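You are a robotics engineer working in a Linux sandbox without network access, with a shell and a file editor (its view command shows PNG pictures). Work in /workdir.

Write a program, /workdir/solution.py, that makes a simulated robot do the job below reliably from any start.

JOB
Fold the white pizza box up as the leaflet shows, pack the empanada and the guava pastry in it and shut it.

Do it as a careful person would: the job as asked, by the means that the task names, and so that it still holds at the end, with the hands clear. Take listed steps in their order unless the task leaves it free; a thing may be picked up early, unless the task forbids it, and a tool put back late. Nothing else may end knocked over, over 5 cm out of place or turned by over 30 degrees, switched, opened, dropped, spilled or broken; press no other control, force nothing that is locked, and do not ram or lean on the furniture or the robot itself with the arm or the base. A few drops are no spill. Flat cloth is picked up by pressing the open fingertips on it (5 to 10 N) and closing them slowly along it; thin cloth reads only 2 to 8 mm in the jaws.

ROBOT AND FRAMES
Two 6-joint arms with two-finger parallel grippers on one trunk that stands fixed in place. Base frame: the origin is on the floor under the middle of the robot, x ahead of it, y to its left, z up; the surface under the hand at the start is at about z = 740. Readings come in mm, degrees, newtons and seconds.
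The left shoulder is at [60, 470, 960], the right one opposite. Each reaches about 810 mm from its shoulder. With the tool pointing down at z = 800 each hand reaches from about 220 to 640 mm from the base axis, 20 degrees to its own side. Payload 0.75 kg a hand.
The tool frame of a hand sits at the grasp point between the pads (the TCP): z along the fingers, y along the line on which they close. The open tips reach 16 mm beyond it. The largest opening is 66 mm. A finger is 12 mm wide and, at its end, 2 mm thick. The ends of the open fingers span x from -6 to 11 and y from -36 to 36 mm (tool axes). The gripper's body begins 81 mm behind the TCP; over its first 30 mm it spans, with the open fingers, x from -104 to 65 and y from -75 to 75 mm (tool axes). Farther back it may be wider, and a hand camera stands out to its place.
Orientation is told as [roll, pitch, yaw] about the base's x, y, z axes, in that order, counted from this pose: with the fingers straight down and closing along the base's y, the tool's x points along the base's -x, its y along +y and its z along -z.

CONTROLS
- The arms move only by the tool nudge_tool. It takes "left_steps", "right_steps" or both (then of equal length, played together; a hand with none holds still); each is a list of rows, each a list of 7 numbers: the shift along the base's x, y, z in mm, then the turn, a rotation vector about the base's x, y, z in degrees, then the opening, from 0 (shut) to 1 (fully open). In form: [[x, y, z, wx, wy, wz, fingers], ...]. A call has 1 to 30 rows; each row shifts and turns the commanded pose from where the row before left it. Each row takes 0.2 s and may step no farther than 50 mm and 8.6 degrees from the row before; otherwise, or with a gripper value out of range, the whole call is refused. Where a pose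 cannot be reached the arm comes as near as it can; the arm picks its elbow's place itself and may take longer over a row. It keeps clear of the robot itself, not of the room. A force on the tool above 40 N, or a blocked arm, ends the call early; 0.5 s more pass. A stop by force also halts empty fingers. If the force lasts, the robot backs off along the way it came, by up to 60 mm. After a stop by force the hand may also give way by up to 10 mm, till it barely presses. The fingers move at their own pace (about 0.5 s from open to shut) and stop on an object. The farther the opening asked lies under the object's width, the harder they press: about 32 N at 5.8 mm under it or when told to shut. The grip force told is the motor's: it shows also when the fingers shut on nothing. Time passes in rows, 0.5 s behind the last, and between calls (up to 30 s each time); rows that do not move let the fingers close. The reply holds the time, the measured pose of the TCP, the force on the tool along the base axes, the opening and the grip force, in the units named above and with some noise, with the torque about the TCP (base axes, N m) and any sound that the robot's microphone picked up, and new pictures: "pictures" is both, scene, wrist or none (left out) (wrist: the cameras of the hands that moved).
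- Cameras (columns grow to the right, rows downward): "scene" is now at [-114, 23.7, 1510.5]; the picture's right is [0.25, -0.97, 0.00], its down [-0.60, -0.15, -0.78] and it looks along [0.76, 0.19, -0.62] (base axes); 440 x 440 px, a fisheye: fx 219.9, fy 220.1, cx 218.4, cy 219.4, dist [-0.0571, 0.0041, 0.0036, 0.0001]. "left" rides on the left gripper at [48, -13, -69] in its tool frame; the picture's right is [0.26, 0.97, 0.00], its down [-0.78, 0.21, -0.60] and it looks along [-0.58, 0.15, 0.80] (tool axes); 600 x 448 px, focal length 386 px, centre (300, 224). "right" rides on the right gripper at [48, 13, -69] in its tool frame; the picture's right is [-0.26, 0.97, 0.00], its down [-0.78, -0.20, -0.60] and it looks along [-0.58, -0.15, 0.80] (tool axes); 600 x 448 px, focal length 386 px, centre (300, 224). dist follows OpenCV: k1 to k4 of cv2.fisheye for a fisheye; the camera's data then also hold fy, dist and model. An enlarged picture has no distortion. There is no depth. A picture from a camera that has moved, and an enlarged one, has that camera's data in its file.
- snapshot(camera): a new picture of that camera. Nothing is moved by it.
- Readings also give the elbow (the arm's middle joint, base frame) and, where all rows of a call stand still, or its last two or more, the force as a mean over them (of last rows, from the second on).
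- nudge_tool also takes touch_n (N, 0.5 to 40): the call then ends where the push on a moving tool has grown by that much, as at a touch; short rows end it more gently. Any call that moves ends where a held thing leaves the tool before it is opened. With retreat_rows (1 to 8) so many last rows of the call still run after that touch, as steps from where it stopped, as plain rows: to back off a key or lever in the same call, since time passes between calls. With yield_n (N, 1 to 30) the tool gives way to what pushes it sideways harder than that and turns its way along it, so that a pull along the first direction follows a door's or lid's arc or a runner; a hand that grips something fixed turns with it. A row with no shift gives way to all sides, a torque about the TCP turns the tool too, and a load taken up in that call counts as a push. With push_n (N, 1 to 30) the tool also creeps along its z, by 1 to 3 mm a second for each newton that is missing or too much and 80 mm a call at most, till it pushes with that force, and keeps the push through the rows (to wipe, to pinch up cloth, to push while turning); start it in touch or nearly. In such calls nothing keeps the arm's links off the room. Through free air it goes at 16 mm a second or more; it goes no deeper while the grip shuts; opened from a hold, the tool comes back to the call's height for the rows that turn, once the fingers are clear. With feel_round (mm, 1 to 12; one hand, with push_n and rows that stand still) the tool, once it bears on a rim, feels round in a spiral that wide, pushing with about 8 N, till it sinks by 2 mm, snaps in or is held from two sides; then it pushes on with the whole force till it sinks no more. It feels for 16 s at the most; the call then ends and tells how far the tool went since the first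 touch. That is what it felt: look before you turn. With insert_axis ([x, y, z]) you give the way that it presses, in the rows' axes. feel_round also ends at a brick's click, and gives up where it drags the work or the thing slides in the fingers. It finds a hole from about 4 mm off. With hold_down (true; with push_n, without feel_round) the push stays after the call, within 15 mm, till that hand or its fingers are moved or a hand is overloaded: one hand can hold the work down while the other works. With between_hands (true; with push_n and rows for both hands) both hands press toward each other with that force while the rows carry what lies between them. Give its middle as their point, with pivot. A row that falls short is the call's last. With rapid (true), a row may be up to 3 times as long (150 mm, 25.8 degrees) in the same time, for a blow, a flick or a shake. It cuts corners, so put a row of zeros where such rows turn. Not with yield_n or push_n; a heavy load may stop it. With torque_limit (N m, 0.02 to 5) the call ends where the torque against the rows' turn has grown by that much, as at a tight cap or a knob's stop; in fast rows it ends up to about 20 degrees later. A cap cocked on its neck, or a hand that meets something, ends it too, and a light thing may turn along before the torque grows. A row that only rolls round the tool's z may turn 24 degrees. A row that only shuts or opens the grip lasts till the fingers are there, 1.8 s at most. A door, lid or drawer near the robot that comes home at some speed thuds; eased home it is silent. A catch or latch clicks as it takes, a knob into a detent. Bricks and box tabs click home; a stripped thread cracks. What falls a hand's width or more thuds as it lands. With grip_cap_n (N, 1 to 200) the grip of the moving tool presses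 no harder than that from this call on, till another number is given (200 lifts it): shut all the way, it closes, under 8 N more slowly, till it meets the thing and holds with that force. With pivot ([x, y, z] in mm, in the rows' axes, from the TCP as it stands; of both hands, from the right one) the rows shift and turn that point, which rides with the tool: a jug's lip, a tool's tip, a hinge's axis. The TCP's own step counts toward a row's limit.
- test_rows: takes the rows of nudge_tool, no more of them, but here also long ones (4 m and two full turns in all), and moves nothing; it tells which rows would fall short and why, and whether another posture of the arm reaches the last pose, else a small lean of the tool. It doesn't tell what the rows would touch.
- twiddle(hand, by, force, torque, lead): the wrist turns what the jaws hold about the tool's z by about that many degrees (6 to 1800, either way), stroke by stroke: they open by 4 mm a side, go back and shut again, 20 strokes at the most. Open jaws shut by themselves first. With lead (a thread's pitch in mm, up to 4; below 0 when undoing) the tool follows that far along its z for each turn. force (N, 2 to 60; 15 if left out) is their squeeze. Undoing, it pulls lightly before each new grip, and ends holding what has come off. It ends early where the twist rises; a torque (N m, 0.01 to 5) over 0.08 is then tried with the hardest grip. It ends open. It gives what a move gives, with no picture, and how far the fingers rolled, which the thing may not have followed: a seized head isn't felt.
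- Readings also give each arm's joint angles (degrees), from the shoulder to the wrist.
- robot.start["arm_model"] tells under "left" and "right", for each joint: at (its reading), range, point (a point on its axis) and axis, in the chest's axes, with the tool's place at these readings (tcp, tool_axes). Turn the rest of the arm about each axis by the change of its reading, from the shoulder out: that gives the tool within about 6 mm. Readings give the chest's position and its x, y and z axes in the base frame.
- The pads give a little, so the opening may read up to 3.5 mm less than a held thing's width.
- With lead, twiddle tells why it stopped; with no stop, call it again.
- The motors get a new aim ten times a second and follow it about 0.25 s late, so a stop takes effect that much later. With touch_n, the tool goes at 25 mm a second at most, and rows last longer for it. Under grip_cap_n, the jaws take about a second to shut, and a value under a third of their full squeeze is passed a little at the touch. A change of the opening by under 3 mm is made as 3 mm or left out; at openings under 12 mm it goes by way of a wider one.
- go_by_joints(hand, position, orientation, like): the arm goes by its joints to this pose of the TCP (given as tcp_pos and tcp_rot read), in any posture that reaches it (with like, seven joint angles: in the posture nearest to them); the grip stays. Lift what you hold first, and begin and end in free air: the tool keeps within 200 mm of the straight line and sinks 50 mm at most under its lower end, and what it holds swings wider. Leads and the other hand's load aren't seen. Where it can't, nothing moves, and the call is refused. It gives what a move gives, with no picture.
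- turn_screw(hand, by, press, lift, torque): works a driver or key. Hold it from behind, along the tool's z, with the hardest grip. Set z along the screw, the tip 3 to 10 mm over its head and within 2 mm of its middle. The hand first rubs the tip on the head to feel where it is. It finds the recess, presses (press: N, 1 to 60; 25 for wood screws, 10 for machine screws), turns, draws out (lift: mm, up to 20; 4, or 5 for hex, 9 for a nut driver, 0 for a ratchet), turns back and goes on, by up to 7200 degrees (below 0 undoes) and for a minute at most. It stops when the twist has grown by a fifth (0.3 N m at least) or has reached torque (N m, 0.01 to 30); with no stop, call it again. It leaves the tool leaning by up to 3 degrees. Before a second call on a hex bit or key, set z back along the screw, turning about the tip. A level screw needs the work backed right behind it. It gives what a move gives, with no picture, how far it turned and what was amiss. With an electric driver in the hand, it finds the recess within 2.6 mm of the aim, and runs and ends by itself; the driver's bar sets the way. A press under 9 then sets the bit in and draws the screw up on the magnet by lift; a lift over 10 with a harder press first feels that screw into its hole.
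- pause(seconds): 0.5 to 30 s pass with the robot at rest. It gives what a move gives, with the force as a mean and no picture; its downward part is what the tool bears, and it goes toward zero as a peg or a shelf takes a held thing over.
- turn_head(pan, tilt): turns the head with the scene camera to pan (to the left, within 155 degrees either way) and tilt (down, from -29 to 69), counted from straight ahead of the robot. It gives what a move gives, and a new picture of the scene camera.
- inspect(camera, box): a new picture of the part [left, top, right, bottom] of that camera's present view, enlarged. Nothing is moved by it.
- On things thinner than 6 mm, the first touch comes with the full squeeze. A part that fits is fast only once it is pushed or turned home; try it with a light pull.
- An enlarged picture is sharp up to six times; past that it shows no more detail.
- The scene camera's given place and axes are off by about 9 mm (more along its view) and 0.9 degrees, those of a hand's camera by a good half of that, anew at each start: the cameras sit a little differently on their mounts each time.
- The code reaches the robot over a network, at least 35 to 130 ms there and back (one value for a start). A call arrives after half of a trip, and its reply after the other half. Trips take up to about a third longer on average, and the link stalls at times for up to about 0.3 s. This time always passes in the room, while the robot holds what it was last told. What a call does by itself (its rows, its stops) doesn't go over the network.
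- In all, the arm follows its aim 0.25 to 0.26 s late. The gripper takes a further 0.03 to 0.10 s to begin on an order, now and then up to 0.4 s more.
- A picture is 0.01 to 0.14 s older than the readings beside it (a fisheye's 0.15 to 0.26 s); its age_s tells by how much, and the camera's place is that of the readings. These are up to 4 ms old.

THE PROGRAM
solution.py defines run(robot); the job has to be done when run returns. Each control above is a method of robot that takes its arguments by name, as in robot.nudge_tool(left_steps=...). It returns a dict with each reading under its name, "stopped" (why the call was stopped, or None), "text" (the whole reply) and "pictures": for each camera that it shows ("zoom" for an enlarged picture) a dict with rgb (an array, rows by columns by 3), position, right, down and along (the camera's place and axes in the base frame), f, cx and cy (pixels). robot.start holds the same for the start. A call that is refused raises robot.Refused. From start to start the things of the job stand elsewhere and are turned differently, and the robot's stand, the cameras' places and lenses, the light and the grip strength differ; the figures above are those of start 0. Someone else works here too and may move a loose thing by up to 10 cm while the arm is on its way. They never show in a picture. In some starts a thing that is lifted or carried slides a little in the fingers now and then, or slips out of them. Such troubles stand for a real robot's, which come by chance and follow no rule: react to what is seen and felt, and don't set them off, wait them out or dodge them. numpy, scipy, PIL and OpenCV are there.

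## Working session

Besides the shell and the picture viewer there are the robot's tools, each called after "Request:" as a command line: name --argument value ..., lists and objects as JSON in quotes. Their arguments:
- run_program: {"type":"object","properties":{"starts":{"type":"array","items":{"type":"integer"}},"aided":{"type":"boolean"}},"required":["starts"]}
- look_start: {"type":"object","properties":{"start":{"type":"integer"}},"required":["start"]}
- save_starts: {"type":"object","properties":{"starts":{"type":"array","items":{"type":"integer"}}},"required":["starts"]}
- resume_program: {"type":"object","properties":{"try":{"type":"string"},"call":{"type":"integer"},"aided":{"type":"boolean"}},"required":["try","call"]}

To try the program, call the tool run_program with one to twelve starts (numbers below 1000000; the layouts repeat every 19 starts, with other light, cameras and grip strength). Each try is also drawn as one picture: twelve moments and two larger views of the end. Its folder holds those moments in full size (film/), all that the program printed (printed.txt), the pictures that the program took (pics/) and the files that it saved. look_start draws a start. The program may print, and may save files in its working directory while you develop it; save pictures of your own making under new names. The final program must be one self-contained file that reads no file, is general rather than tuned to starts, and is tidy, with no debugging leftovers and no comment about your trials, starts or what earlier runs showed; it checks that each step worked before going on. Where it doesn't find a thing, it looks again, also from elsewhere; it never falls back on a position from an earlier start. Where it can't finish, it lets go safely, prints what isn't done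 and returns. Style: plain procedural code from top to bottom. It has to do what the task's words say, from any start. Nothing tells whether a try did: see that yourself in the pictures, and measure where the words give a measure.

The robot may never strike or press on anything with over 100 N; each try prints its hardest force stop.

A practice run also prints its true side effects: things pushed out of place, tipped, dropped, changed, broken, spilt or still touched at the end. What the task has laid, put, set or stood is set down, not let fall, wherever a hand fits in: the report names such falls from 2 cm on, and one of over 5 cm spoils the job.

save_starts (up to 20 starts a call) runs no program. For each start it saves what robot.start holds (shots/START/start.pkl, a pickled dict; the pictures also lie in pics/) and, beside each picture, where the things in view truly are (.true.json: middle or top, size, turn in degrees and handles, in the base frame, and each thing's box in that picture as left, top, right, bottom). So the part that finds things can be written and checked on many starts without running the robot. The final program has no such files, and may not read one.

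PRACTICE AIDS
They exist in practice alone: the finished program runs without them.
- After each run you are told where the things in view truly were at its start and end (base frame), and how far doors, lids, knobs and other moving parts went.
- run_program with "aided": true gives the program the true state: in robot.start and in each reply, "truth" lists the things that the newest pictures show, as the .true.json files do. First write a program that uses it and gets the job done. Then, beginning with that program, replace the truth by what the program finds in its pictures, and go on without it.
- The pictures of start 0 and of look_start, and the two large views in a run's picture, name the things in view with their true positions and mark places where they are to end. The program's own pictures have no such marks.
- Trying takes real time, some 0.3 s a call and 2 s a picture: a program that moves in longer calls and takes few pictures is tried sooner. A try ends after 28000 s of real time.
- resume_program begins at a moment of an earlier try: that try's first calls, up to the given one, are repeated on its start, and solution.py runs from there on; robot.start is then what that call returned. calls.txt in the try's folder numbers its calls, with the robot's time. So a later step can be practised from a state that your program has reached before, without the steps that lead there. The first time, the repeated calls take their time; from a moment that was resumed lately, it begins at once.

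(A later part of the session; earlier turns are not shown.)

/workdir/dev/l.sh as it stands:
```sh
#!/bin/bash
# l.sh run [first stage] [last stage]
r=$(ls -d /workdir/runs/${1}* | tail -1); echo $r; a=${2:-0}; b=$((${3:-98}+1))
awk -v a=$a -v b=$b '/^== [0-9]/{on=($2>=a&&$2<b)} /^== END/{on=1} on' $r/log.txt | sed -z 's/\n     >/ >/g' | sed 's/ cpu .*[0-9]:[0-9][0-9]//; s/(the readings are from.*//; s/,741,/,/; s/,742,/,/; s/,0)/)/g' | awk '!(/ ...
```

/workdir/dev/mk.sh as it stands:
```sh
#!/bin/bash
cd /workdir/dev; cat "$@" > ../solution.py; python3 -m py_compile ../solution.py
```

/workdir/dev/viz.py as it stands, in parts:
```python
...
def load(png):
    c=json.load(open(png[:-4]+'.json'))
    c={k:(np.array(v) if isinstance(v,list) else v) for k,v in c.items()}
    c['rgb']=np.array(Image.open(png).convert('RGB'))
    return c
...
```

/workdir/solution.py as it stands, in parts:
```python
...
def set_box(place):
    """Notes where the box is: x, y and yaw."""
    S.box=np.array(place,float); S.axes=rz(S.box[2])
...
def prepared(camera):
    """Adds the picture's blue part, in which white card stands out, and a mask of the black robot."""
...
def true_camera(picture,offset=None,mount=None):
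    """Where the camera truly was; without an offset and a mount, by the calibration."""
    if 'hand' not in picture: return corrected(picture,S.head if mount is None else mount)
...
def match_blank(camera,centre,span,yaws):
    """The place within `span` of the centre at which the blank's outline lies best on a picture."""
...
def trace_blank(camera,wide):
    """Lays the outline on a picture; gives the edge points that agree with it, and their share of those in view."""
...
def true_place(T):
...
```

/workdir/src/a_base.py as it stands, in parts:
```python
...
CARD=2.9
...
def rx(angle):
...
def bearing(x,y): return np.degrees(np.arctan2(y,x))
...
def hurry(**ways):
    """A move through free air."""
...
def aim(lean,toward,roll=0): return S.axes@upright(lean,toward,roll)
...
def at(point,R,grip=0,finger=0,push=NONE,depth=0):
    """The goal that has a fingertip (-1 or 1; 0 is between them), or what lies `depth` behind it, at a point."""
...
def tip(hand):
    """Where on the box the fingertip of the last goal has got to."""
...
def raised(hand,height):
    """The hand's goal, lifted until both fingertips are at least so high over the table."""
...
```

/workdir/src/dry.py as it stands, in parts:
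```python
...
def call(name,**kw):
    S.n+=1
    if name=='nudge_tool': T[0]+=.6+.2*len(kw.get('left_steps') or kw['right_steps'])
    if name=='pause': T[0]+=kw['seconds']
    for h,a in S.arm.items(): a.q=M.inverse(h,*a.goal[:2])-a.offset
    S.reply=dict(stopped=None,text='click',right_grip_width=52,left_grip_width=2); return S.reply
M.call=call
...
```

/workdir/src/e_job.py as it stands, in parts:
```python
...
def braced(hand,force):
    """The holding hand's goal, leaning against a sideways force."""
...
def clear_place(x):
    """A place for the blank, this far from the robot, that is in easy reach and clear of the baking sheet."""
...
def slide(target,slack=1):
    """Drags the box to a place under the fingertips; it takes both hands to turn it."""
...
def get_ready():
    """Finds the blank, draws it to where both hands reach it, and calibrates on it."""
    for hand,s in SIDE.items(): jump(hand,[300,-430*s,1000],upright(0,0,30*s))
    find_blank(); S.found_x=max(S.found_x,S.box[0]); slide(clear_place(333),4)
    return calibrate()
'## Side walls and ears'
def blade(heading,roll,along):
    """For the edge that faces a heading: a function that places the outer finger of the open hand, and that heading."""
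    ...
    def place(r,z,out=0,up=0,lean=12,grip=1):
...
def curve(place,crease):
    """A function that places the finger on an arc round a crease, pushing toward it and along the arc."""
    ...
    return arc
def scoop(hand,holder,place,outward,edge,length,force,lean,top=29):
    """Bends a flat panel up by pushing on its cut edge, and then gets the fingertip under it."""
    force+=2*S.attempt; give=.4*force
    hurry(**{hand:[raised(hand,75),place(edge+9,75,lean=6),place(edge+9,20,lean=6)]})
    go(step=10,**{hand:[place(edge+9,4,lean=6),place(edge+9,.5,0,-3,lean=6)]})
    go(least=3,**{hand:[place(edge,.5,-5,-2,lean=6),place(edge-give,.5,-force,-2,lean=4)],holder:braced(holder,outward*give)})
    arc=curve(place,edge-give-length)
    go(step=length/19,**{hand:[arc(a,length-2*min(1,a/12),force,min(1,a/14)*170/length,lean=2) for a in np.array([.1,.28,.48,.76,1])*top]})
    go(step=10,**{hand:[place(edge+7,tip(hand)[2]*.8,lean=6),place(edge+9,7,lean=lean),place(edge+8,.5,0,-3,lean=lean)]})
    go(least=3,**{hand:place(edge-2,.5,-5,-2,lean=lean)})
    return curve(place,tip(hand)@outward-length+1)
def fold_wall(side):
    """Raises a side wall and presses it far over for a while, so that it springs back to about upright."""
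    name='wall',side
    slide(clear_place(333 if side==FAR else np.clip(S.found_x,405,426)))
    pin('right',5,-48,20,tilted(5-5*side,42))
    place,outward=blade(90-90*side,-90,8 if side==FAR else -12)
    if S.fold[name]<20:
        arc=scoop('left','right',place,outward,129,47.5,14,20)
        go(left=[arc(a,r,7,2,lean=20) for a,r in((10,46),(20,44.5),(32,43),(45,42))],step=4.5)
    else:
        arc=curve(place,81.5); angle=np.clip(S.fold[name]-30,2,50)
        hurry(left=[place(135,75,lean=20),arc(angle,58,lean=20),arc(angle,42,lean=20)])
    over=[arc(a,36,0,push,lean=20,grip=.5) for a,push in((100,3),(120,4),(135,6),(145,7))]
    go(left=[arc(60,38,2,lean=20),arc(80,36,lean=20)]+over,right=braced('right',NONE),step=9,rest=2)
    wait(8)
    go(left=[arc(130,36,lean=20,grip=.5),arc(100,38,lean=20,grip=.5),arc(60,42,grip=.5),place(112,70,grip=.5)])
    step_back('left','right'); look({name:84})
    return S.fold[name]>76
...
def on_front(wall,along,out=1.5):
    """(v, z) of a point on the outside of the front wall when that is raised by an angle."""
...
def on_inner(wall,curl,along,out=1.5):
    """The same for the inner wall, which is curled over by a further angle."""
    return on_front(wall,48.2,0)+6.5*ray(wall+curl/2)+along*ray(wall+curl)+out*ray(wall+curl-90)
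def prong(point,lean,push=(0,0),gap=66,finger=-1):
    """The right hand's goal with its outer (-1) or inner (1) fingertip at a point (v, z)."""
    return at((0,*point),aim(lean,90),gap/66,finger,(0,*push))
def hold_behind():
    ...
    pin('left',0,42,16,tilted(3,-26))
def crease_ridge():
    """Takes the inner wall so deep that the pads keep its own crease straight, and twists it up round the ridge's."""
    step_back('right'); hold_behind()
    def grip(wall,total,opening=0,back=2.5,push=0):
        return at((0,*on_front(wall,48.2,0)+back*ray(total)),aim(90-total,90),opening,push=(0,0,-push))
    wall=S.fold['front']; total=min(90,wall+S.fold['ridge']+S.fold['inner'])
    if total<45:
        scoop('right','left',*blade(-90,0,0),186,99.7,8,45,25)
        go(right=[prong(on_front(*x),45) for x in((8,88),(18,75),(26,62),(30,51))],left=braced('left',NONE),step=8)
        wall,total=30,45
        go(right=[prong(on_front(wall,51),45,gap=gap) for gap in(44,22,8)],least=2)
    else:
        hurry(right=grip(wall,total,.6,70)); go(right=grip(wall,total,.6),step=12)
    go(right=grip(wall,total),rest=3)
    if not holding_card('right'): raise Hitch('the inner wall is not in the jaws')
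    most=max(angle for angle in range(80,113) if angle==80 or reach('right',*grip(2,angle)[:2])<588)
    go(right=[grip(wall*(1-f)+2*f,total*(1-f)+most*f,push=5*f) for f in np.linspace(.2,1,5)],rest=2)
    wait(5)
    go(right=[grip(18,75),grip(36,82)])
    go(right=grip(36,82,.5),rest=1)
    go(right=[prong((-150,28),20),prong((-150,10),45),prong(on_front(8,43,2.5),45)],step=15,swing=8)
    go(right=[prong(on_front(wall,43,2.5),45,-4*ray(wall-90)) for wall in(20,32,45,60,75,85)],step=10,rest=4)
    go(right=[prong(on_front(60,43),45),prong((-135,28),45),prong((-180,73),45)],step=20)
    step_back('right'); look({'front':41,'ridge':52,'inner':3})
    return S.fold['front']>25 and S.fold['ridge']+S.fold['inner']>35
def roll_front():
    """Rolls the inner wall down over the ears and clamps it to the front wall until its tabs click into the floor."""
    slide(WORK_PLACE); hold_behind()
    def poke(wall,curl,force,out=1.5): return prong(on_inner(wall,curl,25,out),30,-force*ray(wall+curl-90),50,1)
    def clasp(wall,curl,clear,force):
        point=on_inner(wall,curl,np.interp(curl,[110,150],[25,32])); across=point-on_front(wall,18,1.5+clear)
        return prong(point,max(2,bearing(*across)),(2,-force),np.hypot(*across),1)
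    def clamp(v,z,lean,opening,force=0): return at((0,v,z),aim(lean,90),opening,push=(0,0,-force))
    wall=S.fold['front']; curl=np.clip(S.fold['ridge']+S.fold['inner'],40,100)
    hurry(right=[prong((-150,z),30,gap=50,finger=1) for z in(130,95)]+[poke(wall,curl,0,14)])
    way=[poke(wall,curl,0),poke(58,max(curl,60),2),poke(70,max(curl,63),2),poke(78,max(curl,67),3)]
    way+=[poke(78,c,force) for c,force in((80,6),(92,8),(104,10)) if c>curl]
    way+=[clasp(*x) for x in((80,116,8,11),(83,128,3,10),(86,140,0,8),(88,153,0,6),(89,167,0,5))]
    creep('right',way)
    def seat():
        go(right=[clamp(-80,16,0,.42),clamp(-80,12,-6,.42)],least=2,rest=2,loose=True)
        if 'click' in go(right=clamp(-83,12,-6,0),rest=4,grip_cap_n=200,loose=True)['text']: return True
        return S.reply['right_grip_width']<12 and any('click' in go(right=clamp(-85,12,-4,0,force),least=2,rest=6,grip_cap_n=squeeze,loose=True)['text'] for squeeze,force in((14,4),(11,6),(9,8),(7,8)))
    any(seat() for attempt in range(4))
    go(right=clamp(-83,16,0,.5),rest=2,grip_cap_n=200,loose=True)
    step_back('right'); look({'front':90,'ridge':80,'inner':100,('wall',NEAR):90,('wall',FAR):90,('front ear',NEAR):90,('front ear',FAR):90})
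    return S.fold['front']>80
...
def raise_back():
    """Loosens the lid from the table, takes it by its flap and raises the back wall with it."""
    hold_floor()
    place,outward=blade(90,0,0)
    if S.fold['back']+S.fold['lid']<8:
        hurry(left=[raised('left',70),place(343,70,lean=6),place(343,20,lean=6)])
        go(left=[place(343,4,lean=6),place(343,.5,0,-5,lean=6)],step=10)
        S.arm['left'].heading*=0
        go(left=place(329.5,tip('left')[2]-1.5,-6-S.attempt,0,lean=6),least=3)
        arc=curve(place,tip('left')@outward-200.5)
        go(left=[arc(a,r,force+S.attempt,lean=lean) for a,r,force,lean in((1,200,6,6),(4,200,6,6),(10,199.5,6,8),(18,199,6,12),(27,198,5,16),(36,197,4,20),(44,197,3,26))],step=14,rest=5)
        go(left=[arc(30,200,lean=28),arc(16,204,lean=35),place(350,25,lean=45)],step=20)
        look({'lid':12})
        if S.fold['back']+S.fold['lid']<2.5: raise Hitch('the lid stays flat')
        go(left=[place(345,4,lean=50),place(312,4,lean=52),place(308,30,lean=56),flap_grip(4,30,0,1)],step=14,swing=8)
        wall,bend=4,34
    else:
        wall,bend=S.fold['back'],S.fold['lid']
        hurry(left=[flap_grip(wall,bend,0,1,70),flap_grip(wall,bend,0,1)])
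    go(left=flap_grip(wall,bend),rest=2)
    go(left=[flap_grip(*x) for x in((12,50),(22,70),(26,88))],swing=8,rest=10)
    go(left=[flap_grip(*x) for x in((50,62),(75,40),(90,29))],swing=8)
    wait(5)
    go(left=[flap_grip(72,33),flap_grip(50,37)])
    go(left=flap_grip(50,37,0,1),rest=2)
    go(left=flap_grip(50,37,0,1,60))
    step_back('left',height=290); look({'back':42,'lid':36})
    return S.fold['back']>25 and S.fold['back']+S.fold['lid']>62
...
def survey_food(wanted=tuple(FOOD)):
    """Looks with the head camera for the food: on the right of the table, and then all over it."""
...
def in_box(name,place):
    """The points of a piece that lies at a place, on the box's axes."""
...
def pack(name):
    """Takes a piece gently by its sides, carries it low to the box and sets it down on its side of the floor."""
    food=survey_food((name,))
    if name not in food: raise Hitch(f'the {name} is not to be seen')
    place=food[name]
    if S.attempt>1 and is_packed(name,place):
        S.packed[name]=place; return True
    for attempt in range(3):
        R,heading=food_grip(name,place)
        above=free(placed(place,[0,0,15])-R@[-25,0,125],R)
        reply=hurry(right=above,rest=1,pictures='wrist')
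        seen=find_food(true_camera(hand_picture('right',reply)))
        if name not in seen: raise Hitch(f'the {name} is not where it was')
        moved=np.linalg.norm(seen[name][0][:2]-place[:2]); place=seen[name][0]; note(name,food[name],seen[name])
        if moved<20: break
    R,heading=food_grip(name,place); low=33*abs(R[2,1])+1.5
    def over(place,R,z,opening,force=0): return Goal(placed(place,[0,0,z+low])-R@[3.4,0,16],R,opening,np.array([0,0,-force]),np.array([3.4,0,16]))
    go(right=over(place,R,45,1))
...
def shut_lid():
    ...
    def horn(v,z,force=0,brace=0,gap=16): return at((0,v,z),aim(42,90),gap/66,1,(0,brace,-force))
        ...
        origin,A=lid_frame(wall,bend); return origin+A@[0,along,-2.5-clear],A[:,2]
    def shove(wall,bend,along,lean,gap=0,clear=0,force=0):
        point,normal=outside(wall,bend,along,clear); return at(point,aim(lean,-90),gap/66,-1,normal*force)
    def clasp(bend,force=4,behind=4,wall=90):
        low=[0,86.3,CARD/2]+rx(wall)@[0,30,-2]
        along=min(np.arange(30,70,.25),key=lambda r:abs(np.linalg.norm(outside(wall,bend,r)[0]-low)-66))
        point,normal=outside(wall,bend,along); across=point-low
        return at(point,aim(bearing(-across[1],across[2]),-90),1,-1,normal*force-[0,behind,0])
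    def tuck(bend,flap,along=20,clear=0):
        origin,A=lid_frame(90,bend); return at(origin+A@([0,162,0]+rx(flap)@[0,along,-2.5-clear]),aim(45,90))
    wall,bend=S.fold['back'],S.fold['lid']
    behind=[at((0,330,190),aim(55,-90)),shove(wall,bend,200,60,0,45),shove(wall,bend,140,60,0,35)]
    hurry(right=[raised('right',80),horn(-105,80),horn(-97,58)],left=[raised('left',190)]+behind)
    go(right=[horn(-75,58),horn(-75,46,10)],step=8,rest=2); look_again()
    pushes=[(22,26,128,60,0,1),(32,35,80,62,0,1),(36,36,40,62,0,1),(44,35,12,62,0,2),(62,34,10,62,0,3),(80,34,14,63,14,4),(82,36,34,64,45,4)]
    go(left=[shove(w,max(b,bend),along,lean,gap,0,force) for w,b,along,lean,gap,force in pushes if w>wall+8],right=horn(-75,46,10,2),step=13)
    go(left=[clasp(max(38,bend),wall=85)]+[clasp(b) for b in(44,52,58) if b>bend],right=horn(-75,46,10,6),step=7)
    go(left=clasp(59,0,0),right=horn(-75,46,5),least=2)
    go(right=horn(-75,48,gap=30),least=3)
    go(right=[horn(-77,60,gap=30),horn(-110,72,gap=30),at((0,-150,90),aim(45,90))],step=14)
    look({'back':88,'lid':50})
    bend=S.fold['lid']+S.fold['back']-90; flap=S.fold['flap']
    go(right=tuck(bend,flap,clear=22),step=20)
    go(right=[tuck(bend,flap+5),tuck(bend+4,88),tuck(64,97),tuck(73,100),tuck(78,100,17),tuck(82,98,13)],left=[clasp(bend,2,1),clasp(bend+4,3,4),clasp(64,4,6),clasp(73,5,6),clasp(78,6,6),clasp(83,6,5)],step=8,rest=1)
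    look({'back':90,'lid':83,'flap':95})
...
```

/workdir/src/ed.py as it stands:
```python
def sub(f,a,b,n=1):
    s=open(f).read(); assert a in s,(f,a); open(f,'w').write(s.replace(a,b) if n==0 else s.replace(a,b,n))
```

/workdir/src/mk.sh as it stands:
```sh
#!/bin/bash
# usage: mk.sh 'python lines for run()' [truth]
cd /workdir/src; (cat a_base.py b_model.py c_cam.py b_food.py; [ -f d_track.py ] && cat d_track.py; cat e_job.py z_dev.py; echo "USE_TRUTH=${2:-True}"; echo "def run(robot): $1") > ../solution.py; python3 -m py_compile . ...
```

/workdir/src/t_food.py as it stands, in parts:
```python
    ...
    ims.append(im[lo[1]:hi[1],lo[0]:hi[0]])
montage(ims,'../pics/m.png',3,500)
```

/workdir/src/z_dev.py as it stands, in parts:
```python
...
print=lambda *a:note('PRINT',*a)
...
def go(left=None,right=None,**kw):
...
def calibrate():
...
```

```bash
cd /workdir; for s in 4 14 16; do dev/l.sh 082_start$s 11 11 | grep -E "raise_back:(6|8|10|11) " | cut -c1-120; done; dev/l.sh 082_start4 4 4 | head -24 | cut -c1-120;  dev/l.sh 082_start16 7 7 | head -22 | cut -c1-120; dev/l.sh 082_start14 17 17 | cut -c1-140 | head -12
```

```text
208 raise_back:6 l -0,344,-0 e -0,1,-1 F -2,3,20 w66/0
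209 raise_back:8 l 0,340,-0 e 0,0,0 F -5,8,15 w66/0
HITCH raise the back wall raise_back:8 stopped in row 3 (left hand): the force on the tool passed its limit at 40 N 
222 raise_back:6 l -1,343,0 e -1,0,-0 F -3,2,12 w66/0
223 raise_back:8 l 0,336,-0 e 0,6,1 F -13,20,11 w66/1
224 raise_back:10 l 1,278,142 e 1,1,4 F -2,5,-1 w66/1 > LID=44 FLAP=4
225 raise_back:11 l -1,349,27 e -1,-1,2 F -5,-2,3 w66/0 > LID=10 FLAP=1
233 raise_back:6 l 0,345,-0 e 0,2,-1 F -4,4,17 w66/0
234 raise_back:8 l 0,344,-0 e 0,0,0 F -1,-2,6 w66/0
HITCH raise the back wall raise_back:8 stopped in row 3 (left hand): the force on the tool passed its limit at 42 N 
247 raise_back:6 l -2,343,-0 e -2,0,-1 F -1,-0,16 w66/0
248 raise_back:8 l -1,336,-0 e -1,6,1 F -13,22,20 w66/0
249 raise_back:10 l 1,276,140 e 1,-1,2 F -0,1,-8 w66/0 > BW=17 LID=25 FLAP=3
250 raise_back:11 l -0,349,25 e -0,-1,0 F -6,-1,3 w66/0 > BW=0 LID=6 FLAP=1
204 raise_back:6 l 0,343,0 e 0,-0,-0 F 0,0,7 w66/0
205 raise_back:8 l 0,336,0 e 0,7,2 F -6,18,3 w66/1
206 raise_back:10 l 1,278,142 e 1,0,4 F 1,2,-4 w66/0 > LID=44 FLAP=4
207 raise_back:11 l -1,351,27 e -1,1,2 F -6,-2,3 w66/0 > LID=13 FLAP=1
/workdir/runs/082_start4
== 4 fold the far front ear call 85 t 176.20
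87 slide:9 l -4,132,2 e -4,2,-1 F -4,3,18 w0/20
87 slide:9 r 1,-132,2 e 1,-2,-0 F -6,-5,13 w0/21
88 drag:9 l -4,132,2 e -0,1,0 F 9,-3,1 w0/20
88 drag:9 r 1,-133,2 e 0,-1,-0 F 7,6,3 w0/20 > box=(356,146,3)
89 drag:12 l -10,132,2 e -0,1,0 F 9,-3,2 w0/20
89 drag:12 r -4,-133,3 e 1,-2,0 F 9,6,1 w0/21 > box=(354,146,3)
90 drag:13 l -10,132,2 e -6,0,-0 F -11,5,18 w0/20
90 drag:13 r -3,-132,2 e -4,1,-0 F -11,-11,13 w0/20
91 slide:11 l -8,351,181 e -4,0,-1 F 0,-0,-6 w0/20
91 slide:11 r -14,-516,156 e -0,-1,2 F 9,3,-2 w0/20
93 pin:4 l 61,44,2 e -4,4,-1 F -6,5,20 w0/20
HITCH fold the far front ear pin:4 the box has been moved
95 let_go:6 l 45,36,4 e -0,-4,2 F 5,-7,4 w11/0 > box=(354,148,3)
96 let_go:7 l 43,55,60 e -1,0,-0 F 6,-5,-4 w12/0 > box=(354,150,3)
RETRY fold the far front ear
105 slide:9 l -1,132,2 e -1,2,-1 F -2,5,14 w0/21
105 slide:9 r -1,-130,2 e -1,-0,-1 F -5,-5,15 w0/20
106 drag:9 l -1,132,2 e -1,-0,-0 F 9,-3,2 w0/21
106 drag:9 r 1,-130,3 e 2,0,0 F 10,8,2 w0/21 > box=(340,147,1)
107 drag:12 l -6,130,2 e -1,0,-0 F 8,-3,0 w0/20
107 drag:12 r -7,-132,2 e 2,-1,0 F 9,8,2 w0/20 > box=(334,145,0)
108 drag:13 l -3,131,2 e -3,-1,-0 F -11,5,14 w0/21
/workdir/runs/082_start16
== 7 raise the front wall call 109 t 233.70
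110 crease_ridge:2 r -1,-517,154 e 1,2,0 F 8,3,-2 w0/26 > box=(351,143,-3)
111 pin:4 l -2,41,2 e -2,-1,-1 F -1,4,24 w0/26
113 scoop:3 r -2,-194,19 e -2,1,-1 F 1,2,2 w66/0
114 scoop:4 r -2,-195,-2 e -2,0,-2 F -5,-8,6 w66/0
115 scoop:5 l -0,46,2 e -1,-1,-1 F -2,9,28 w0/25
115 scoop:5 r -3,-186,-2 e -3,-3,-3 F -10,-27,7 w66/0
116 scoop:7 r -3,-169,45 e -3,2,3 F -1,-7,-4 w66/0 > FW=11 WT=24 IW=15
117 scoop:8 r 1,-189,6 e 1,5,5 F -5,-3,11 w65/0 > FW=0 WT=6 IW=-0 pas=(384,-116,757,-3,8)
118 scoop:9 r 2,-185,3 e 2,-1,2 F -7,-19,14 w66/0 > pas=(385,-113,761,-3,23)
   text: stopped in row 7 (left hand): the force on the tool passed its limit at 43 N 
119 crease_ridge:8 l 3,50,4 e 0,0,0 F -3,0,1 w0/0
119 crease_ridge:8 r 11,-178,10 e 0,0,0 F 3,3,0 w66/0 > box=(357,149,0) pas=(385,-117,755,-4)
HITCH raise the front wall crease_ridge:8 stopped in row 7 (left hand): the force on the tool passed its limit at 43 N 
121 let_go:7 l -0,74,55 e -0,2,-5 F 6,-4,-6 w12/0 > box=(356,153,0)
RETRY raise the front wall
129 crease_ridge:2 r -18,-524,170 e -1,0,0 F 1,1,-6 w66/0
130 pin:4 l -1,43,2 e -1,1,-1 F -0,1,21 w0/26
132 scoop:3 r -2,-193,18 e -2,2,-2 F 2,2,2 w66/0
133 scoop:4 r -1,-196,-3 e -1,-1,-3 F 3,6,14 w66/0
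134 scoop:5 l -2,44,2 e -1,1,-1 F -1,9,24 w0/26
/workdir/runs/082_start14
== 17 shut the lid call 331 t 635.20
332 shut_lid:16 l -3,273,47 e -3,-0,1 F 3,-0,3 w0/21
332 shut_lid:16 r 0,-96,61 e 0,1,3 F -5,-4,2 w16/0
333 shut_lid:17 r -1,-74,44 e -1,1,-2 F -3,-6,14 w18/5
   text: stopped in row 22 (left hand): the force on the tool passed its limit at 47 N 
335 shut_lid:19 l 0,83,90 e 0,0,0 F 2,1,-2 w38/0
335 shut_lid:19 r -1,-75,44 e 0,0,0 F -1,-1,6 w18/6 > BW=71 LID=44 box=(327,77,1)
HITCH shut the lid shut_lid:19 stopped in row 22 (left hand): the force on the tool passed its limit at 47 N 
336 let_go:6 l 1,83,91 e 1,0,2 F -2,5,9 w49/0 > BW=69
337 let_go:7 l -1,130,116 e -1,2,-5 F 6,-2,-8 w50/0 > BW=42 > BW=21
342 let_go:8 r -18,-439,152 e -2,-1,-2 F 8,4,-2 w30/0 > LID=25
```

```bash
cd /workdir; python3 - <<'E'
import pickle,glob,cv2,numpy as np
fs=sorted(glob.glob('runs/082_start4/right_2*.pkl'))[:1]+sorted(glob.glob('runs/082_start14/right_[23]*.pkl'))[1:2]+sorted(glob.glob('runs/082_start10/zoom_*.pkl'))[2:4]
print(sorted(glob.glob('runs/082_start10/zoom_*.pkl')),fs)
ims=[cv2.imdecode(pickle.load(open(f,'rb'))['png'],1)[...,::-1] for f in fs]
ims=[cv2.resize(i,(int(i.shape[1]*330/i.shape[0]),330)) for i in ims]
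cv2.imwrite('pics/m.png',np.hstack(ims))
E
```

```text
['runs/082_start10/zoom_004.pkl', 'runs/082_start10/zoom_005.pkl', 'runs/082_start10/zoom_012.pkl', 'runs/082_start10/zoom_014.pkl', 'runs/082_start10/zoom_016.pkl', 'runs/082_start10/zoom_019.pkl', 'runs/082_start10/zoom_021.pkl', 'runs/082_start10/zoom_023.pkl', 'runs/082_start10/zoom_029.pkl', 'runs/082_start10/zoom_031.pkl', 'runs/082_start10/zoom_033.pkl', 'runs/082_start10/zoom_045.pkl', 'runs/082_start10/zoom_047.pkl', 'runs/082_start10/zoom_049.pkl', 'runs/082_start10/zoom_050.pkl', 'runs/082_start10/zoom_053.pkl', 'runs/082_start10/zoom_055.pkl', 'runs/082_start10/zoom_057.pkl'] ['runs/082_start4/right_269.pkl', 'runs/082_start14/right_308.pkl', 'runs/082_start10/zoom_012.pkl', 'runs/082_start10/zoom_014.pkl']
```

View /workdir/pics/m.png

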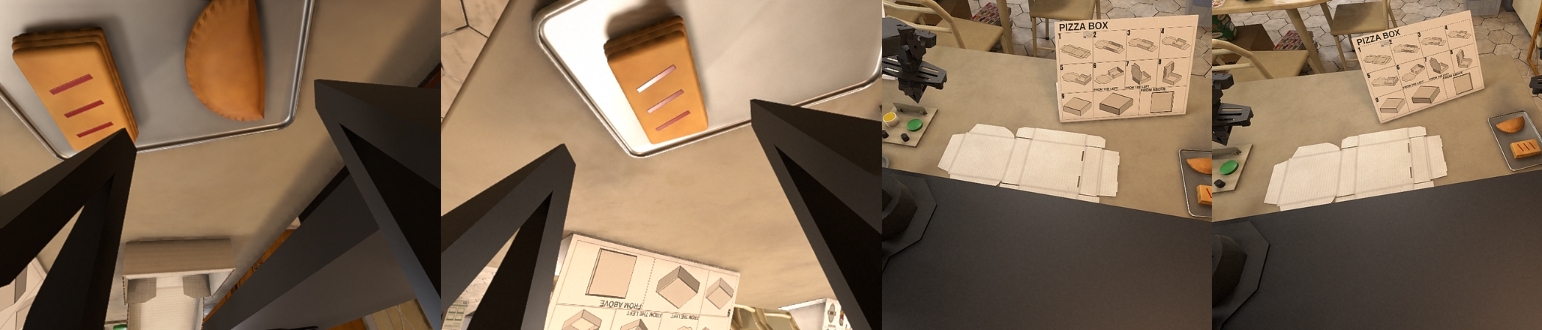

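```bash
cd /workdir/src; cat > t_lib.py <<'E'
import sys,numpy as np,importlib.util,pickle,glob,cv2,os,time
spec=importlib.util.spec_from_file_location('sol','/workdir/solution.py'); M=importlib.util.module_from_spec(spec); spec.loader.exec_module(M)
S=M.S; M.note=lambda *a:None
def load(f):
    d=pickle.load(open(f,'rb')); d['rgb']=cv2.imdecode(d.pop('png'),1); return M.prepared(d)
E
cat > /tmp/t1.py <<'E'
from t_lib import *
for f in sorted(glob.glob('../runs/082_start10/zoom_0[0-3]*.pkl')):
    d=load(f); S.head=np.zeros(6); t=M.true_place(d['things'])
    if not d['tag'].startswith('find'): continue
    M.set_box(M.match_blank(M.true_camera(d),(380,90),260,np.arange(-75,76,3))); e,share=M.trace_blank(M.true_camera(d),False)
    print(f[-7:-4],t,S.box,round(share,2),len(e[0]),d['position'],d['f'])
E
PYTHONPATH=. python3 /tmp/t1.py; grep -E "^(left|right|rms|moved)" ../runs/082_start10/log.txt | cut -c1-100
```

```text
left 1.00 1.00 352
right 0.99 1.00 343
left 1.00 0.98 251
right 1.00 1.00 299
left 1.00 0.97 322
right 1.00 0.95 359
rms 1.18 [319.8 138.5   1.6] [-51.7   4.8  -7.1  -0.8  -1.6   0.1] (([-0.5, -0.4,  0.7,  0.6, -1. , Traceback (most recent call last):
  File "/tmp/t1.py", line 1, in <module>
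    from t_lib import *
  File "/workdir/src/t_lib.py", line 1, in <module>
    import sys,numpy as np,importlib.util,pickle,glob,cv2,os,time
ModuleNotFoundError: No module named 'cv2'
```

```bash
cd /workdir/src; echo $PYTHONPATH; cp /tmp/t1.py t_1.py; python3 t_1.py
```

```text
004 None [383.   6.   6.] 1.0 475 [-128.8   13.8 1485.1] 393.9
012 [320.  135.4   1.3] [338. 141.   0.] 0.54 245 [-128.8   13.8 1485.1] 393.9
014 [320.  135.4   1.3] [338. 138.   0.] 0.57 255 [-121.   -15.1 1495.3] 353.3
016 [320.  135.4   1.3] [332. 147.   0.] 0.62 278 [-135.3   49.9 1495.3] 306.0
019 [320.  135.4   1.3] [338. 141.   0.] 0.55 247 [-128.7   13.7 1485.3] 393.9
021 [320.  135.4   1.3] [338. 138.   0.] 0.57 253 [-121.   -15.3 1495.4] 352.4
023 [320.  135.4   1.3] [335. 147.   0.] 0.64 290 [-135.4   50.1 1495.4] 303.5
029 [320.  135.4   1.3] [338. 141.   0.] 0.52 235 [-128.8   13.6 1485.1] 404.7
031 [320.  135.4   1.3] [338. 138.   0.] 0.57 252 [-121.   -15.2 1495.3] 362.3
033 [320.  135.4   1.3] [332. 147.   0.] 0.6 271 [-135.4   50.  1495.3] 322.1
```

```bash
cd /workdir/src; cat > /tmp/x.py <<'E'
from ed import sub
f='e_job.py'
# scoop
a=open(f).read(); i=a.index("def scoop("); j=a.index("def fold_wall(")
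open(f,'w').write(a[:i]+'''def touch_down(hand,way):
    """Lands a fingertip on the table; gives the force by which it presses harder than lightly."""
    go(step=10,**{hand:way})
    return np.clip(S.reply[hand+'_wrist_force'][2]-7,-2,12)
def scoop(hand,holder,place,outward,edge,length,force,lean,top=29):
    """Bends a flat panel up by pushing on its cut edge, and then gets the fingertip under it."""
    force+=2*S.attempt; give=.4*force
    hurry(**{hand:[raised(hand,75),place(edge+9,75,lean=6),place(edge+9,20,lean=6)]})
    ease=touch_down(hand,[place(edge+9,4,lean=6),place(edge+9,.5,0,-3,lean=6)])
    go(least=3,**{hand:[place(edge,.5,-5,ease/2-2,lean=6),place(edge-give,.5,-force,ease/2-2,lean=4)],holder:braced(holder,outward*give)})
    arc=curve(place,edge-give-length)
    go(step=length/19,**{hand:[arc(a,length-2*min(1,a/12),force,min(1,a/14)*170/length,lean=2) for a in np.array([.1,.28,.48,.76,1])*top]})
    r,z=tip(hand)@outward,min(tip(hand)[2],.7*length)
    edge=np.clip(r-np.sqrt(length**2-z**2)+length,edge-7,edge)
    ease=touch_down(hand,[place(r+12,z*.8,lean=6),place(edge+8,7,lean=lean),place(edge+7,.5,0,-3,lean=lean)])
    go(least=3,**{hand:place(edge-4,.5,-8,ease-2,lean=lean)})
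    return curve(place,min(edge,tip(hand)@outward+1)-length)
'''+a[j:])
sub(f,"[arc(a,r,7,2,lean=20) for a,r in((10,46),(20,44.5),(32,43),(45,42))]","[arc(a,r,8,2,lean=20) for a,r in((10,45),(20,43.5),(32,42.5),(45,42))]")
# lid scoop
sub(f,"        go(left=[place(343,4,lean=6),place(343,.5,0,-5,lean=6)],step=10)\n        S.arm['left'].heading*=0\n        go(left=place(329.5,tip('left')[2]-1.5,-6-S.attempt,0,lean=6),least=3)\n",
"        ease=touch_down('left',[place(343,4,lean=6),place(343,.5,0,-4,lean=6)])\n        S.arm['left'].heading*=0\n        go(left=place(329,-1,-6-S.attempt,ease,lean=6),least=3)\n")
# ridge: keep the finger between the pieces of food
sub(f,"def prong(point,lean,push=(0,0),gap=66,finger=-1):","def prong(point,lean,push=(0,0),gap=66,finger=-1,u=0):")
sub(f,"return at((0,*point),aim(lean,90),gap/66,finger,(0,*push))","return at((u,*point),aim(lean,90),gap/66,finger,(0,*push))")
sub(f,"def crease_ridge():","""def lane():
    \"\"\"Where along the inner wall's edge a finger can lie low without touching the food before it.\"\"\"
    pieces=[in_box(name,place) for name,place in survey_food().items()]
    spans=[points[points[:,1]>-300,0] for points in pieces if points[:,1].max()>-268]
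    return max(range(-50,51,5),key=lambda u:min([28]+[max(span.min()-u,u-span.max()) for span in spans])-abs(u)/50)
def crease_ridge():""")
sub(f,"        scoop('right','left',*blade(-90,0,0),186,99.7,8,45,25)\n        go(right=[prong(on_front(*x),45) for x in((8,88),(18,75),(26,62),(30,51))]","        u=lane(); scoop('right','left',*blade(-90,0,u),186+3*(abs(u)>23),99.7,8,45,25)\n        go(right=[prong(on_front(*x),45,u=u*share) for *x,share in((8,88,1),(18,75,1),(26,62,.5),(30,51,0))]")
# roll
sub(f,"""    def clasp(wall,curl,clear,force):
        point=on_inner(wall,curl,np.interp(curl,[110,150],[25,32])); across=point-on_front(wall,18,1.5+clear)
        return prong(point,max(2,bearing(*across)),(2,-force),np.hypot(*across),1)
""","""    def clasp(wall,curl,push,force):
        point=on_inner(wall,curl,np.interp(curl,[110,150],[25,32])); across=point-on_front(wall,np.interp(curl,[85,150],[36,18]))
        return prong(point,max(2,bearing(*across)),(push,-force),np.hypot(*across),1)
""")
sub(f,"""    way=[poke(wall,curl,0),poke(58,max(curl,60),2),poke(70,max(curl,63),2),poke(78,max(curl,67),3)]
    way+=[poke(78,c,force) for c,force in((80,6),(92,8),(104,10)) if c>curl]
    way+=[clasp(*x) for x in((80,116,8,11),(83,128,3,10),(86,140,0,8),(88,153,0,6),(89,167,0,5))]
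""","""    way=[poke(wall,curl,0),poke(58,max(curl,60),2),poke(68,max(curl,63),2)]
    way+=[clasp(w,max(c,curl),*forces) for w,c,*forces in((74,66,3,1),(84,70,5,2),(89,80,6,4),(89,92,6,6),(89,104,5,8),(89,116,4,9),(89,128,3,9),(89,140,2,8),(89,153,2,6),(89,167,2,5))]
""")
# shut
sub(f,"    def clasp(bend,force=4,behind=4,wall=90):","    def heave(wall,gap=0,height=42): return at([0,86.3,CARD/2]+rx(wall)@[0,height,-2],aim(63,-90),gap/66,1,rx(wall)@[0,0,wall/18])\n    def clasp(bend,force=4,behind=4,wall=90):")
sub(f,"pushes=[(22,26,128,60,0,1),(32,35,80,62,0,1),(36,36,40,62,0,1),(44,35,12,62,0,2),(62,34,10,62,0,3),(80,34,14,63,14,4),(82,36,34,64,45,4)]","pushes=[shove(w,max(b,bend),along,62,force=1) for w,b,along in((22,26,128),(32,35,80),(36,36,40),(42,35,8)) if w>wall+8]")
sub(f,"go(left=[shove(w,max(b,bend),along,lean,gap,0,force) for w,b,along,lean,gap,force in pushes if w>wall+8],right=horn(-75,46,10,2),step=13)","go(left=pushes+[heave(max(wall,52)),heave(70),heave(88),heave(88,33),heave(88,66,37)],right=horn(-75,46,10,3),step=12)")
sub(f,"[clasp(max(38,bend),wall=85)]","[clasp(max(38,bend),wall=88)]")
sub(f,"def shove(wall,bend,along,lean,gap=0,clear=0,force=0):","def shove(wall,bend,along,lean,clear=0,force=0):")
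sub(f,"return at(point,aim(lean,-90),gap/66,-1,normal*force)","return at(point,aim(lean,-90),push=normal*force)")
sub(f,"shove(wall,bend,200,60,0,45),shove(wall,bend,140,60,0,35)","shove(wall,bend,200,60,45),shove(wall,bend,140,60,35)")
# pack view, first place
sub(f,"R@[-25,0,125]","R@[-50,0,135]")
sub(f,"slide(clear_place(333),4)\n    return calibrate()","slide(clear_place(350),3)\n    return calibrate()")
E
PYTHONPATH=. python3 /tmp/x.py; ./mk.sh "dev_run(robot,None,17)"; STAND=520 python3 dry.py 7 8 v 16 2>&1 | cut -c1-200 | tail -32;  STAND=520 python3 dry.py 15 17 9 7 18 10 4 2>&1 | cut -c1-200 | grep -v "FLAP\|LID"
```

```text
Traceback (most recent call last):
  File "/workdir/src/dry.py", line 91, in <module>
    if first: M.dev_run(robot,0,first-1)
              ~~~~~~~~~^^^^^^^^^^^^^^^^^
  File "/workdir/solution.py", line 962, in dev_run
    if step(*arguments): break
       ~~~~^^^^^^^^^^^^
  File "/workdir/solution.py", line 549, in fold_wall
    arc=scoop('left','right',place,outward,129,47.5,14,20)
  File "/workdir/solution.py", line 533, in scoop
    ease=touch_down(hand,[place(edge+9,4,lean=6),place(edge+9,.5,0,-3,lean=6)])
  File "/workdir/solution.py", line 528, in touch_down
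    return np.clip(S.reply[hand+'_wrist_force'][2]-7,-2,12)
                   ~~~~~~~^^^^^^^^^^^^^^^^^^^^^
KeyError: 'left_wrist_force'
Traceback (most recent call last):
  File "/workdir/src/dry.py", line 91, in <module>
    if first: M.dev_run(robot,0,first-1)
              ~~~~~~~~~^^^^^^^^^^^^^^^^^
  File "/workdir/solution.py", line 962, in dev_run
    if step(*arguments): break
       ~~~~^^^^^^^^^^^^
  File "/workdir/solution.py", line 549, in fold_wall
    arc=scoop('left','right',place,outward,129,47.5,14,20)
  File "/workdir/solution.py", line 533, in scoop
    ease=touch_down(hand,[place(edge+9,4,lean=6),place(edge+9,.5,0,-3,lean=6)])
  File "/workdir/solution.py", line 528, in touch_down
    return np.clip(S.reply[hand+'_wrist_force'][2]-7,-2,12)
                   ~~~~~~~^^^^^^^^^^^^^^^^^^^^^
KeyError: 'left_wrist_force'
```

```bash
cd /workdir/src; sed -i "s/left_grip_width=2)/left_grip_width=2,left_wrist_force=[0,0,7],right_wrist_force=[0,0,7])/" dry.py; STAND=520 python3 dry.py 7 8 v 16 2>&1 | cut -c1-200 | tail -36 | grep -v "^  *place";  STAND=520 python3 dry.py 15 17 9 7 18 10 4 2>&1 | cut -c1-200 | grep -v "FLAP\|LID"
```

```text
224.6 crease_ridge:8  n11  gap 99  | l r332-332 pl89 st122 lo56 RBE23 q[ 35 27 125 63 22 -23] | r r401-454 pl64 st124 lo45 999 q[ 51 40 94 75 27 -12]
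227.4 crease_ridge:10 n6   gap 99  | r r440-451 pl94 st114 lo44 999 q[ 50 41 98 83 27 -23]
229.2 crease_ridge:13 n1   gap 99  | r r439-439 pl94 st114 lo43 999 q[ 50 41 99 84 27 -24]
230.6 crease_ridge:16 n10  gap 59  | r r449-588 pl94 st117 lo52 RFE14 q[61 65 40 -4 84 62]
238.6 crease_ridge:18 n6   gap 70  | r r512-568 pl94 st126 lo85 RFE22 q[58 49 65 5 59 56]
240.4 crease_ridge:19 n1   gap 84  | r r540-540 pl96 st136 lo110 999 q[58 49 65 5 59 56]
241.4 crease_ridge:20 n8   gap 92  | r r441-524 pl94 st114 lo44 999 q[ 52 43 93 79 27 -17]
243.6 crease_ridge:21 n8   gap 69  | r r458-485 pl94 st119 lo53 999 q[54 42 85 63 28 3]
246.6 crease_ridge:22 n7   gap 86  | r r418-471 pl95 st125 lo67 999 q[ 47 29 104 71 31 -12]
248.6 crease_ridge:23 n11  gap 99  | r r325-418 pl113 st148 lo114 999 q[ 20 -6 127  0 59 20]
== 8 roll the front wall in t=251
251.4 slide:9         n9   gap 99  | l r331-334 pl89 st122 lo56 RBE23 q[ 35 27 125 63 22 -23]
253.8 drag:9          n7   gap 99  | l r332-366 pl80 st122 lo56 RBE15 q[ 44 30 117 54 20 -6]
255.8 drag:12         n2   gap 99  | l r368-370 pl79 st132 lo56 RBE24 q[ 45 31 116 53 20 -4]
256.8 drag:13         n1   gap 99  | l r366-366 pl80 st131 lo56 RBE23 q[ 44 30 117 54 20 -6]
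257.6 slide:11        n9   gap 99  | l r321-369 pl83 st148 lo92 999 q[ 6 -9 126 30 61 -8]
260.0 pin:4           n14  gap 99  | l r320-368 pl80 st131 lo56 RBE23 q[ 44 30 117 54 20 -6]
263.4 roll_front:9    n9   gap 99  | r r330-395 pl90 st203 lo99 999 q[ 46 27 110 47 29  7]
265.8 creep:4         n2   gap 99  | r r400-404 pl89 st152 lo98 999 q[ 47 29 108 45 29 10]
266.8 creep:4         n4   gap 99  | r r409-421 pl90 st150 lo100 999 q[ 49 30 103 41 30 16]
268.2 creep:4         n2   gap 99  | r r427-432 pl92 st148 lo106 999 q[ 50 31 100 39 30 19]
269.2 creep:4         n6   gap 99  | r r390-420 pl85 st125 lo31 IW13 q[ 44 40 111 117 45 -61]
271.0 creep:4         n3   gap 98  | r r396-411 pl85 st124 lo39 IW12 q[ 48 36 106 96 31 -37]
272.2 creep:4         n2   gap 88  | r r424-439 pl87 st135 lo68 IW2! q[51 36 99 60 27 0]
273.2 creep:4         n1   gap 83  | r r453-453 pl87 st140 lo86 IW2! q[53 37 95 43 29 18]
274.0 creep:4         n1   gap 80  | r r462-462 pl87 st140 lo89 IW2! q[54 38 92 35 31 26]
274.8 creep:4         n1   gap 72  | r r472-472 pl87 st140 lo91 IW3! q[54 39 89 27 34 35]
275.6 creep:4         n1   gap 60  | r r486-486 pl86 st140 lo96 IW7 q[56 41 85 18 39 43]
276.4 creep:4         n1   gap 49  | r r499-499 pl86 st139 lo99 IW6 q[57 43 80 12 44 49]
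277.2 creep:4         n1   gap 38  | r r515-515 pl86 st139 lo98 IW2! q[58 46 75 7 51 54]
278.0 creep:4         n2   gap 26  | r r526-538 pl86 st140 lo98 IW0! q[59 50 66 1 62 59]
279.0 seat:1          n4   gap 11! | r r541-564 pl85 st136 lo87 IW1! q[61 57 54 -3 74 62]
280.8 seat:2          n1   gap 13  | r r561-561 pl85 st136 lo87 IW10 q[61 56 56 -3 74 62]
282.4 roll_front:18   n1   gap 25  | r r542-542 pl85 st139 lo94 IW4! q[60 51 65 0 64 60]
283.6 roll_front:19   n12  gap 32  | r r325-546 pl91 st153 lo124 IW14 q[ 20 -6 127  0 59 20]
start 16 time 287
start 9 time 514
   place [350 170   0]
   place [333 155   0]
   place [405. 200. -10.]
   place [340 160   0]
432.8 pack:10         n19  gap 99  | r r334-596! pl157 st3! lo166 999 q[ 28  59  32  18  89 -112]
437.4 pack:17         n5   gap 99  | r r576-590 pl236 st-2! lo104 999 q[ 37  57  48  19  73 -109]
439.0 pack:18         n6   gap 99  | r r575-575 pl222 st0! lo63 999 q[ 37  61  48  19  69 -110]
441.0 pack:19         n1   gap 99  | r r575-575 pl222 st0! lo63 999 q[ 37  61  48  19  69 -110]
443.6 pack:21         n6   gap 99  | r r575-576 pl224 st3! lo68 999 q[ 37  58  48  19  73 -109]
start 7 time 523
start 18 time 517
start 10 time 517
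start 4 time 519
```

```bash
cd /workdir/src; cat > /tmp/x.py <<'E'
from ed import sub
f='e_job.py'
sub(f,"np.interp(curl,[85,150],[36,18])","np.interp(curl,[85,150],[39,18])")
sub(f,"poke(68,max(curl,63),2)]","poke(71,max(curl,64),2)]")
sub(f,"((74,66,3,1),(84,70,5,2),(89,80,6,4),","((84,74,5,3),(89,82,6,4),")
E
PYTHONPATH=.:$PYTHONPATH python3 /tmp/x.py; ./mk.sh "dev_run(robot,None,17)"; ls ../runs/0[78]*/zoom_*.pkl | wc -l; cat > t_1.py <<'E'
from t_lib import *
ims=[]
for r,ns in(('082_start14',(70,150,215,270,345,360)),('082_start16',(60,140,215,255,280,296))):
    fs=[f for f in sorted(glob.glob(f'../runs/{r}/zoom_*.pkl')) if load(f)['tag'].startswith('look')]
    for n in ns:
        f=min(fs,key=lambda f:abs(int(f[-7:-4])-n)); d=load(f); im=d['rgb'][...,::-1].copy(); print(f[-22:],im.shape,d['f'],end='; ')
        cv2.putText(im,f[-7:-4],(4,20),0,.7,(255,0,0),2); ims.append(cv2.resize(im,(440,440))[40:360])
cv2.imwrite('../pics/m.png',np.vstack([np.hstack(ims[i:i+3]) for i in range(0,12,3)]))
E
python3 t_1.py
```

```text
405
2_start14/zoom_066.pkl (440, 440, 3) 627.4; 2_start14/zoom_150.pkl (440, 440, 3) 591.1; 2_start14/zoom_217.pkl (440, 440, 3) 599.2; 2_start14/zoom_271.pkl (440, 440, 3) 605.3; 2_start14/zoom_344.pkl (440, 440, 3) 600.2; 2_start14/zoom_363.pkl (440, 440, 3) 601.7; 2_start16/zoom_058.pkl (440, 440, 3) 623.5; 2_start16/zoom_131.pkl (440, 440, 3) 591.1; 2_start16/zoom_218.pkl (440, 440, 3) 592.6; 2_start16/zoom_256.pkl (440, 440, 3) 592.6; 2_start16/zoom_280.pkl (440, 440, 3) 592.6; 2_start16/zoom_296.pkl (440, 440, 3) 595.1; 
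```

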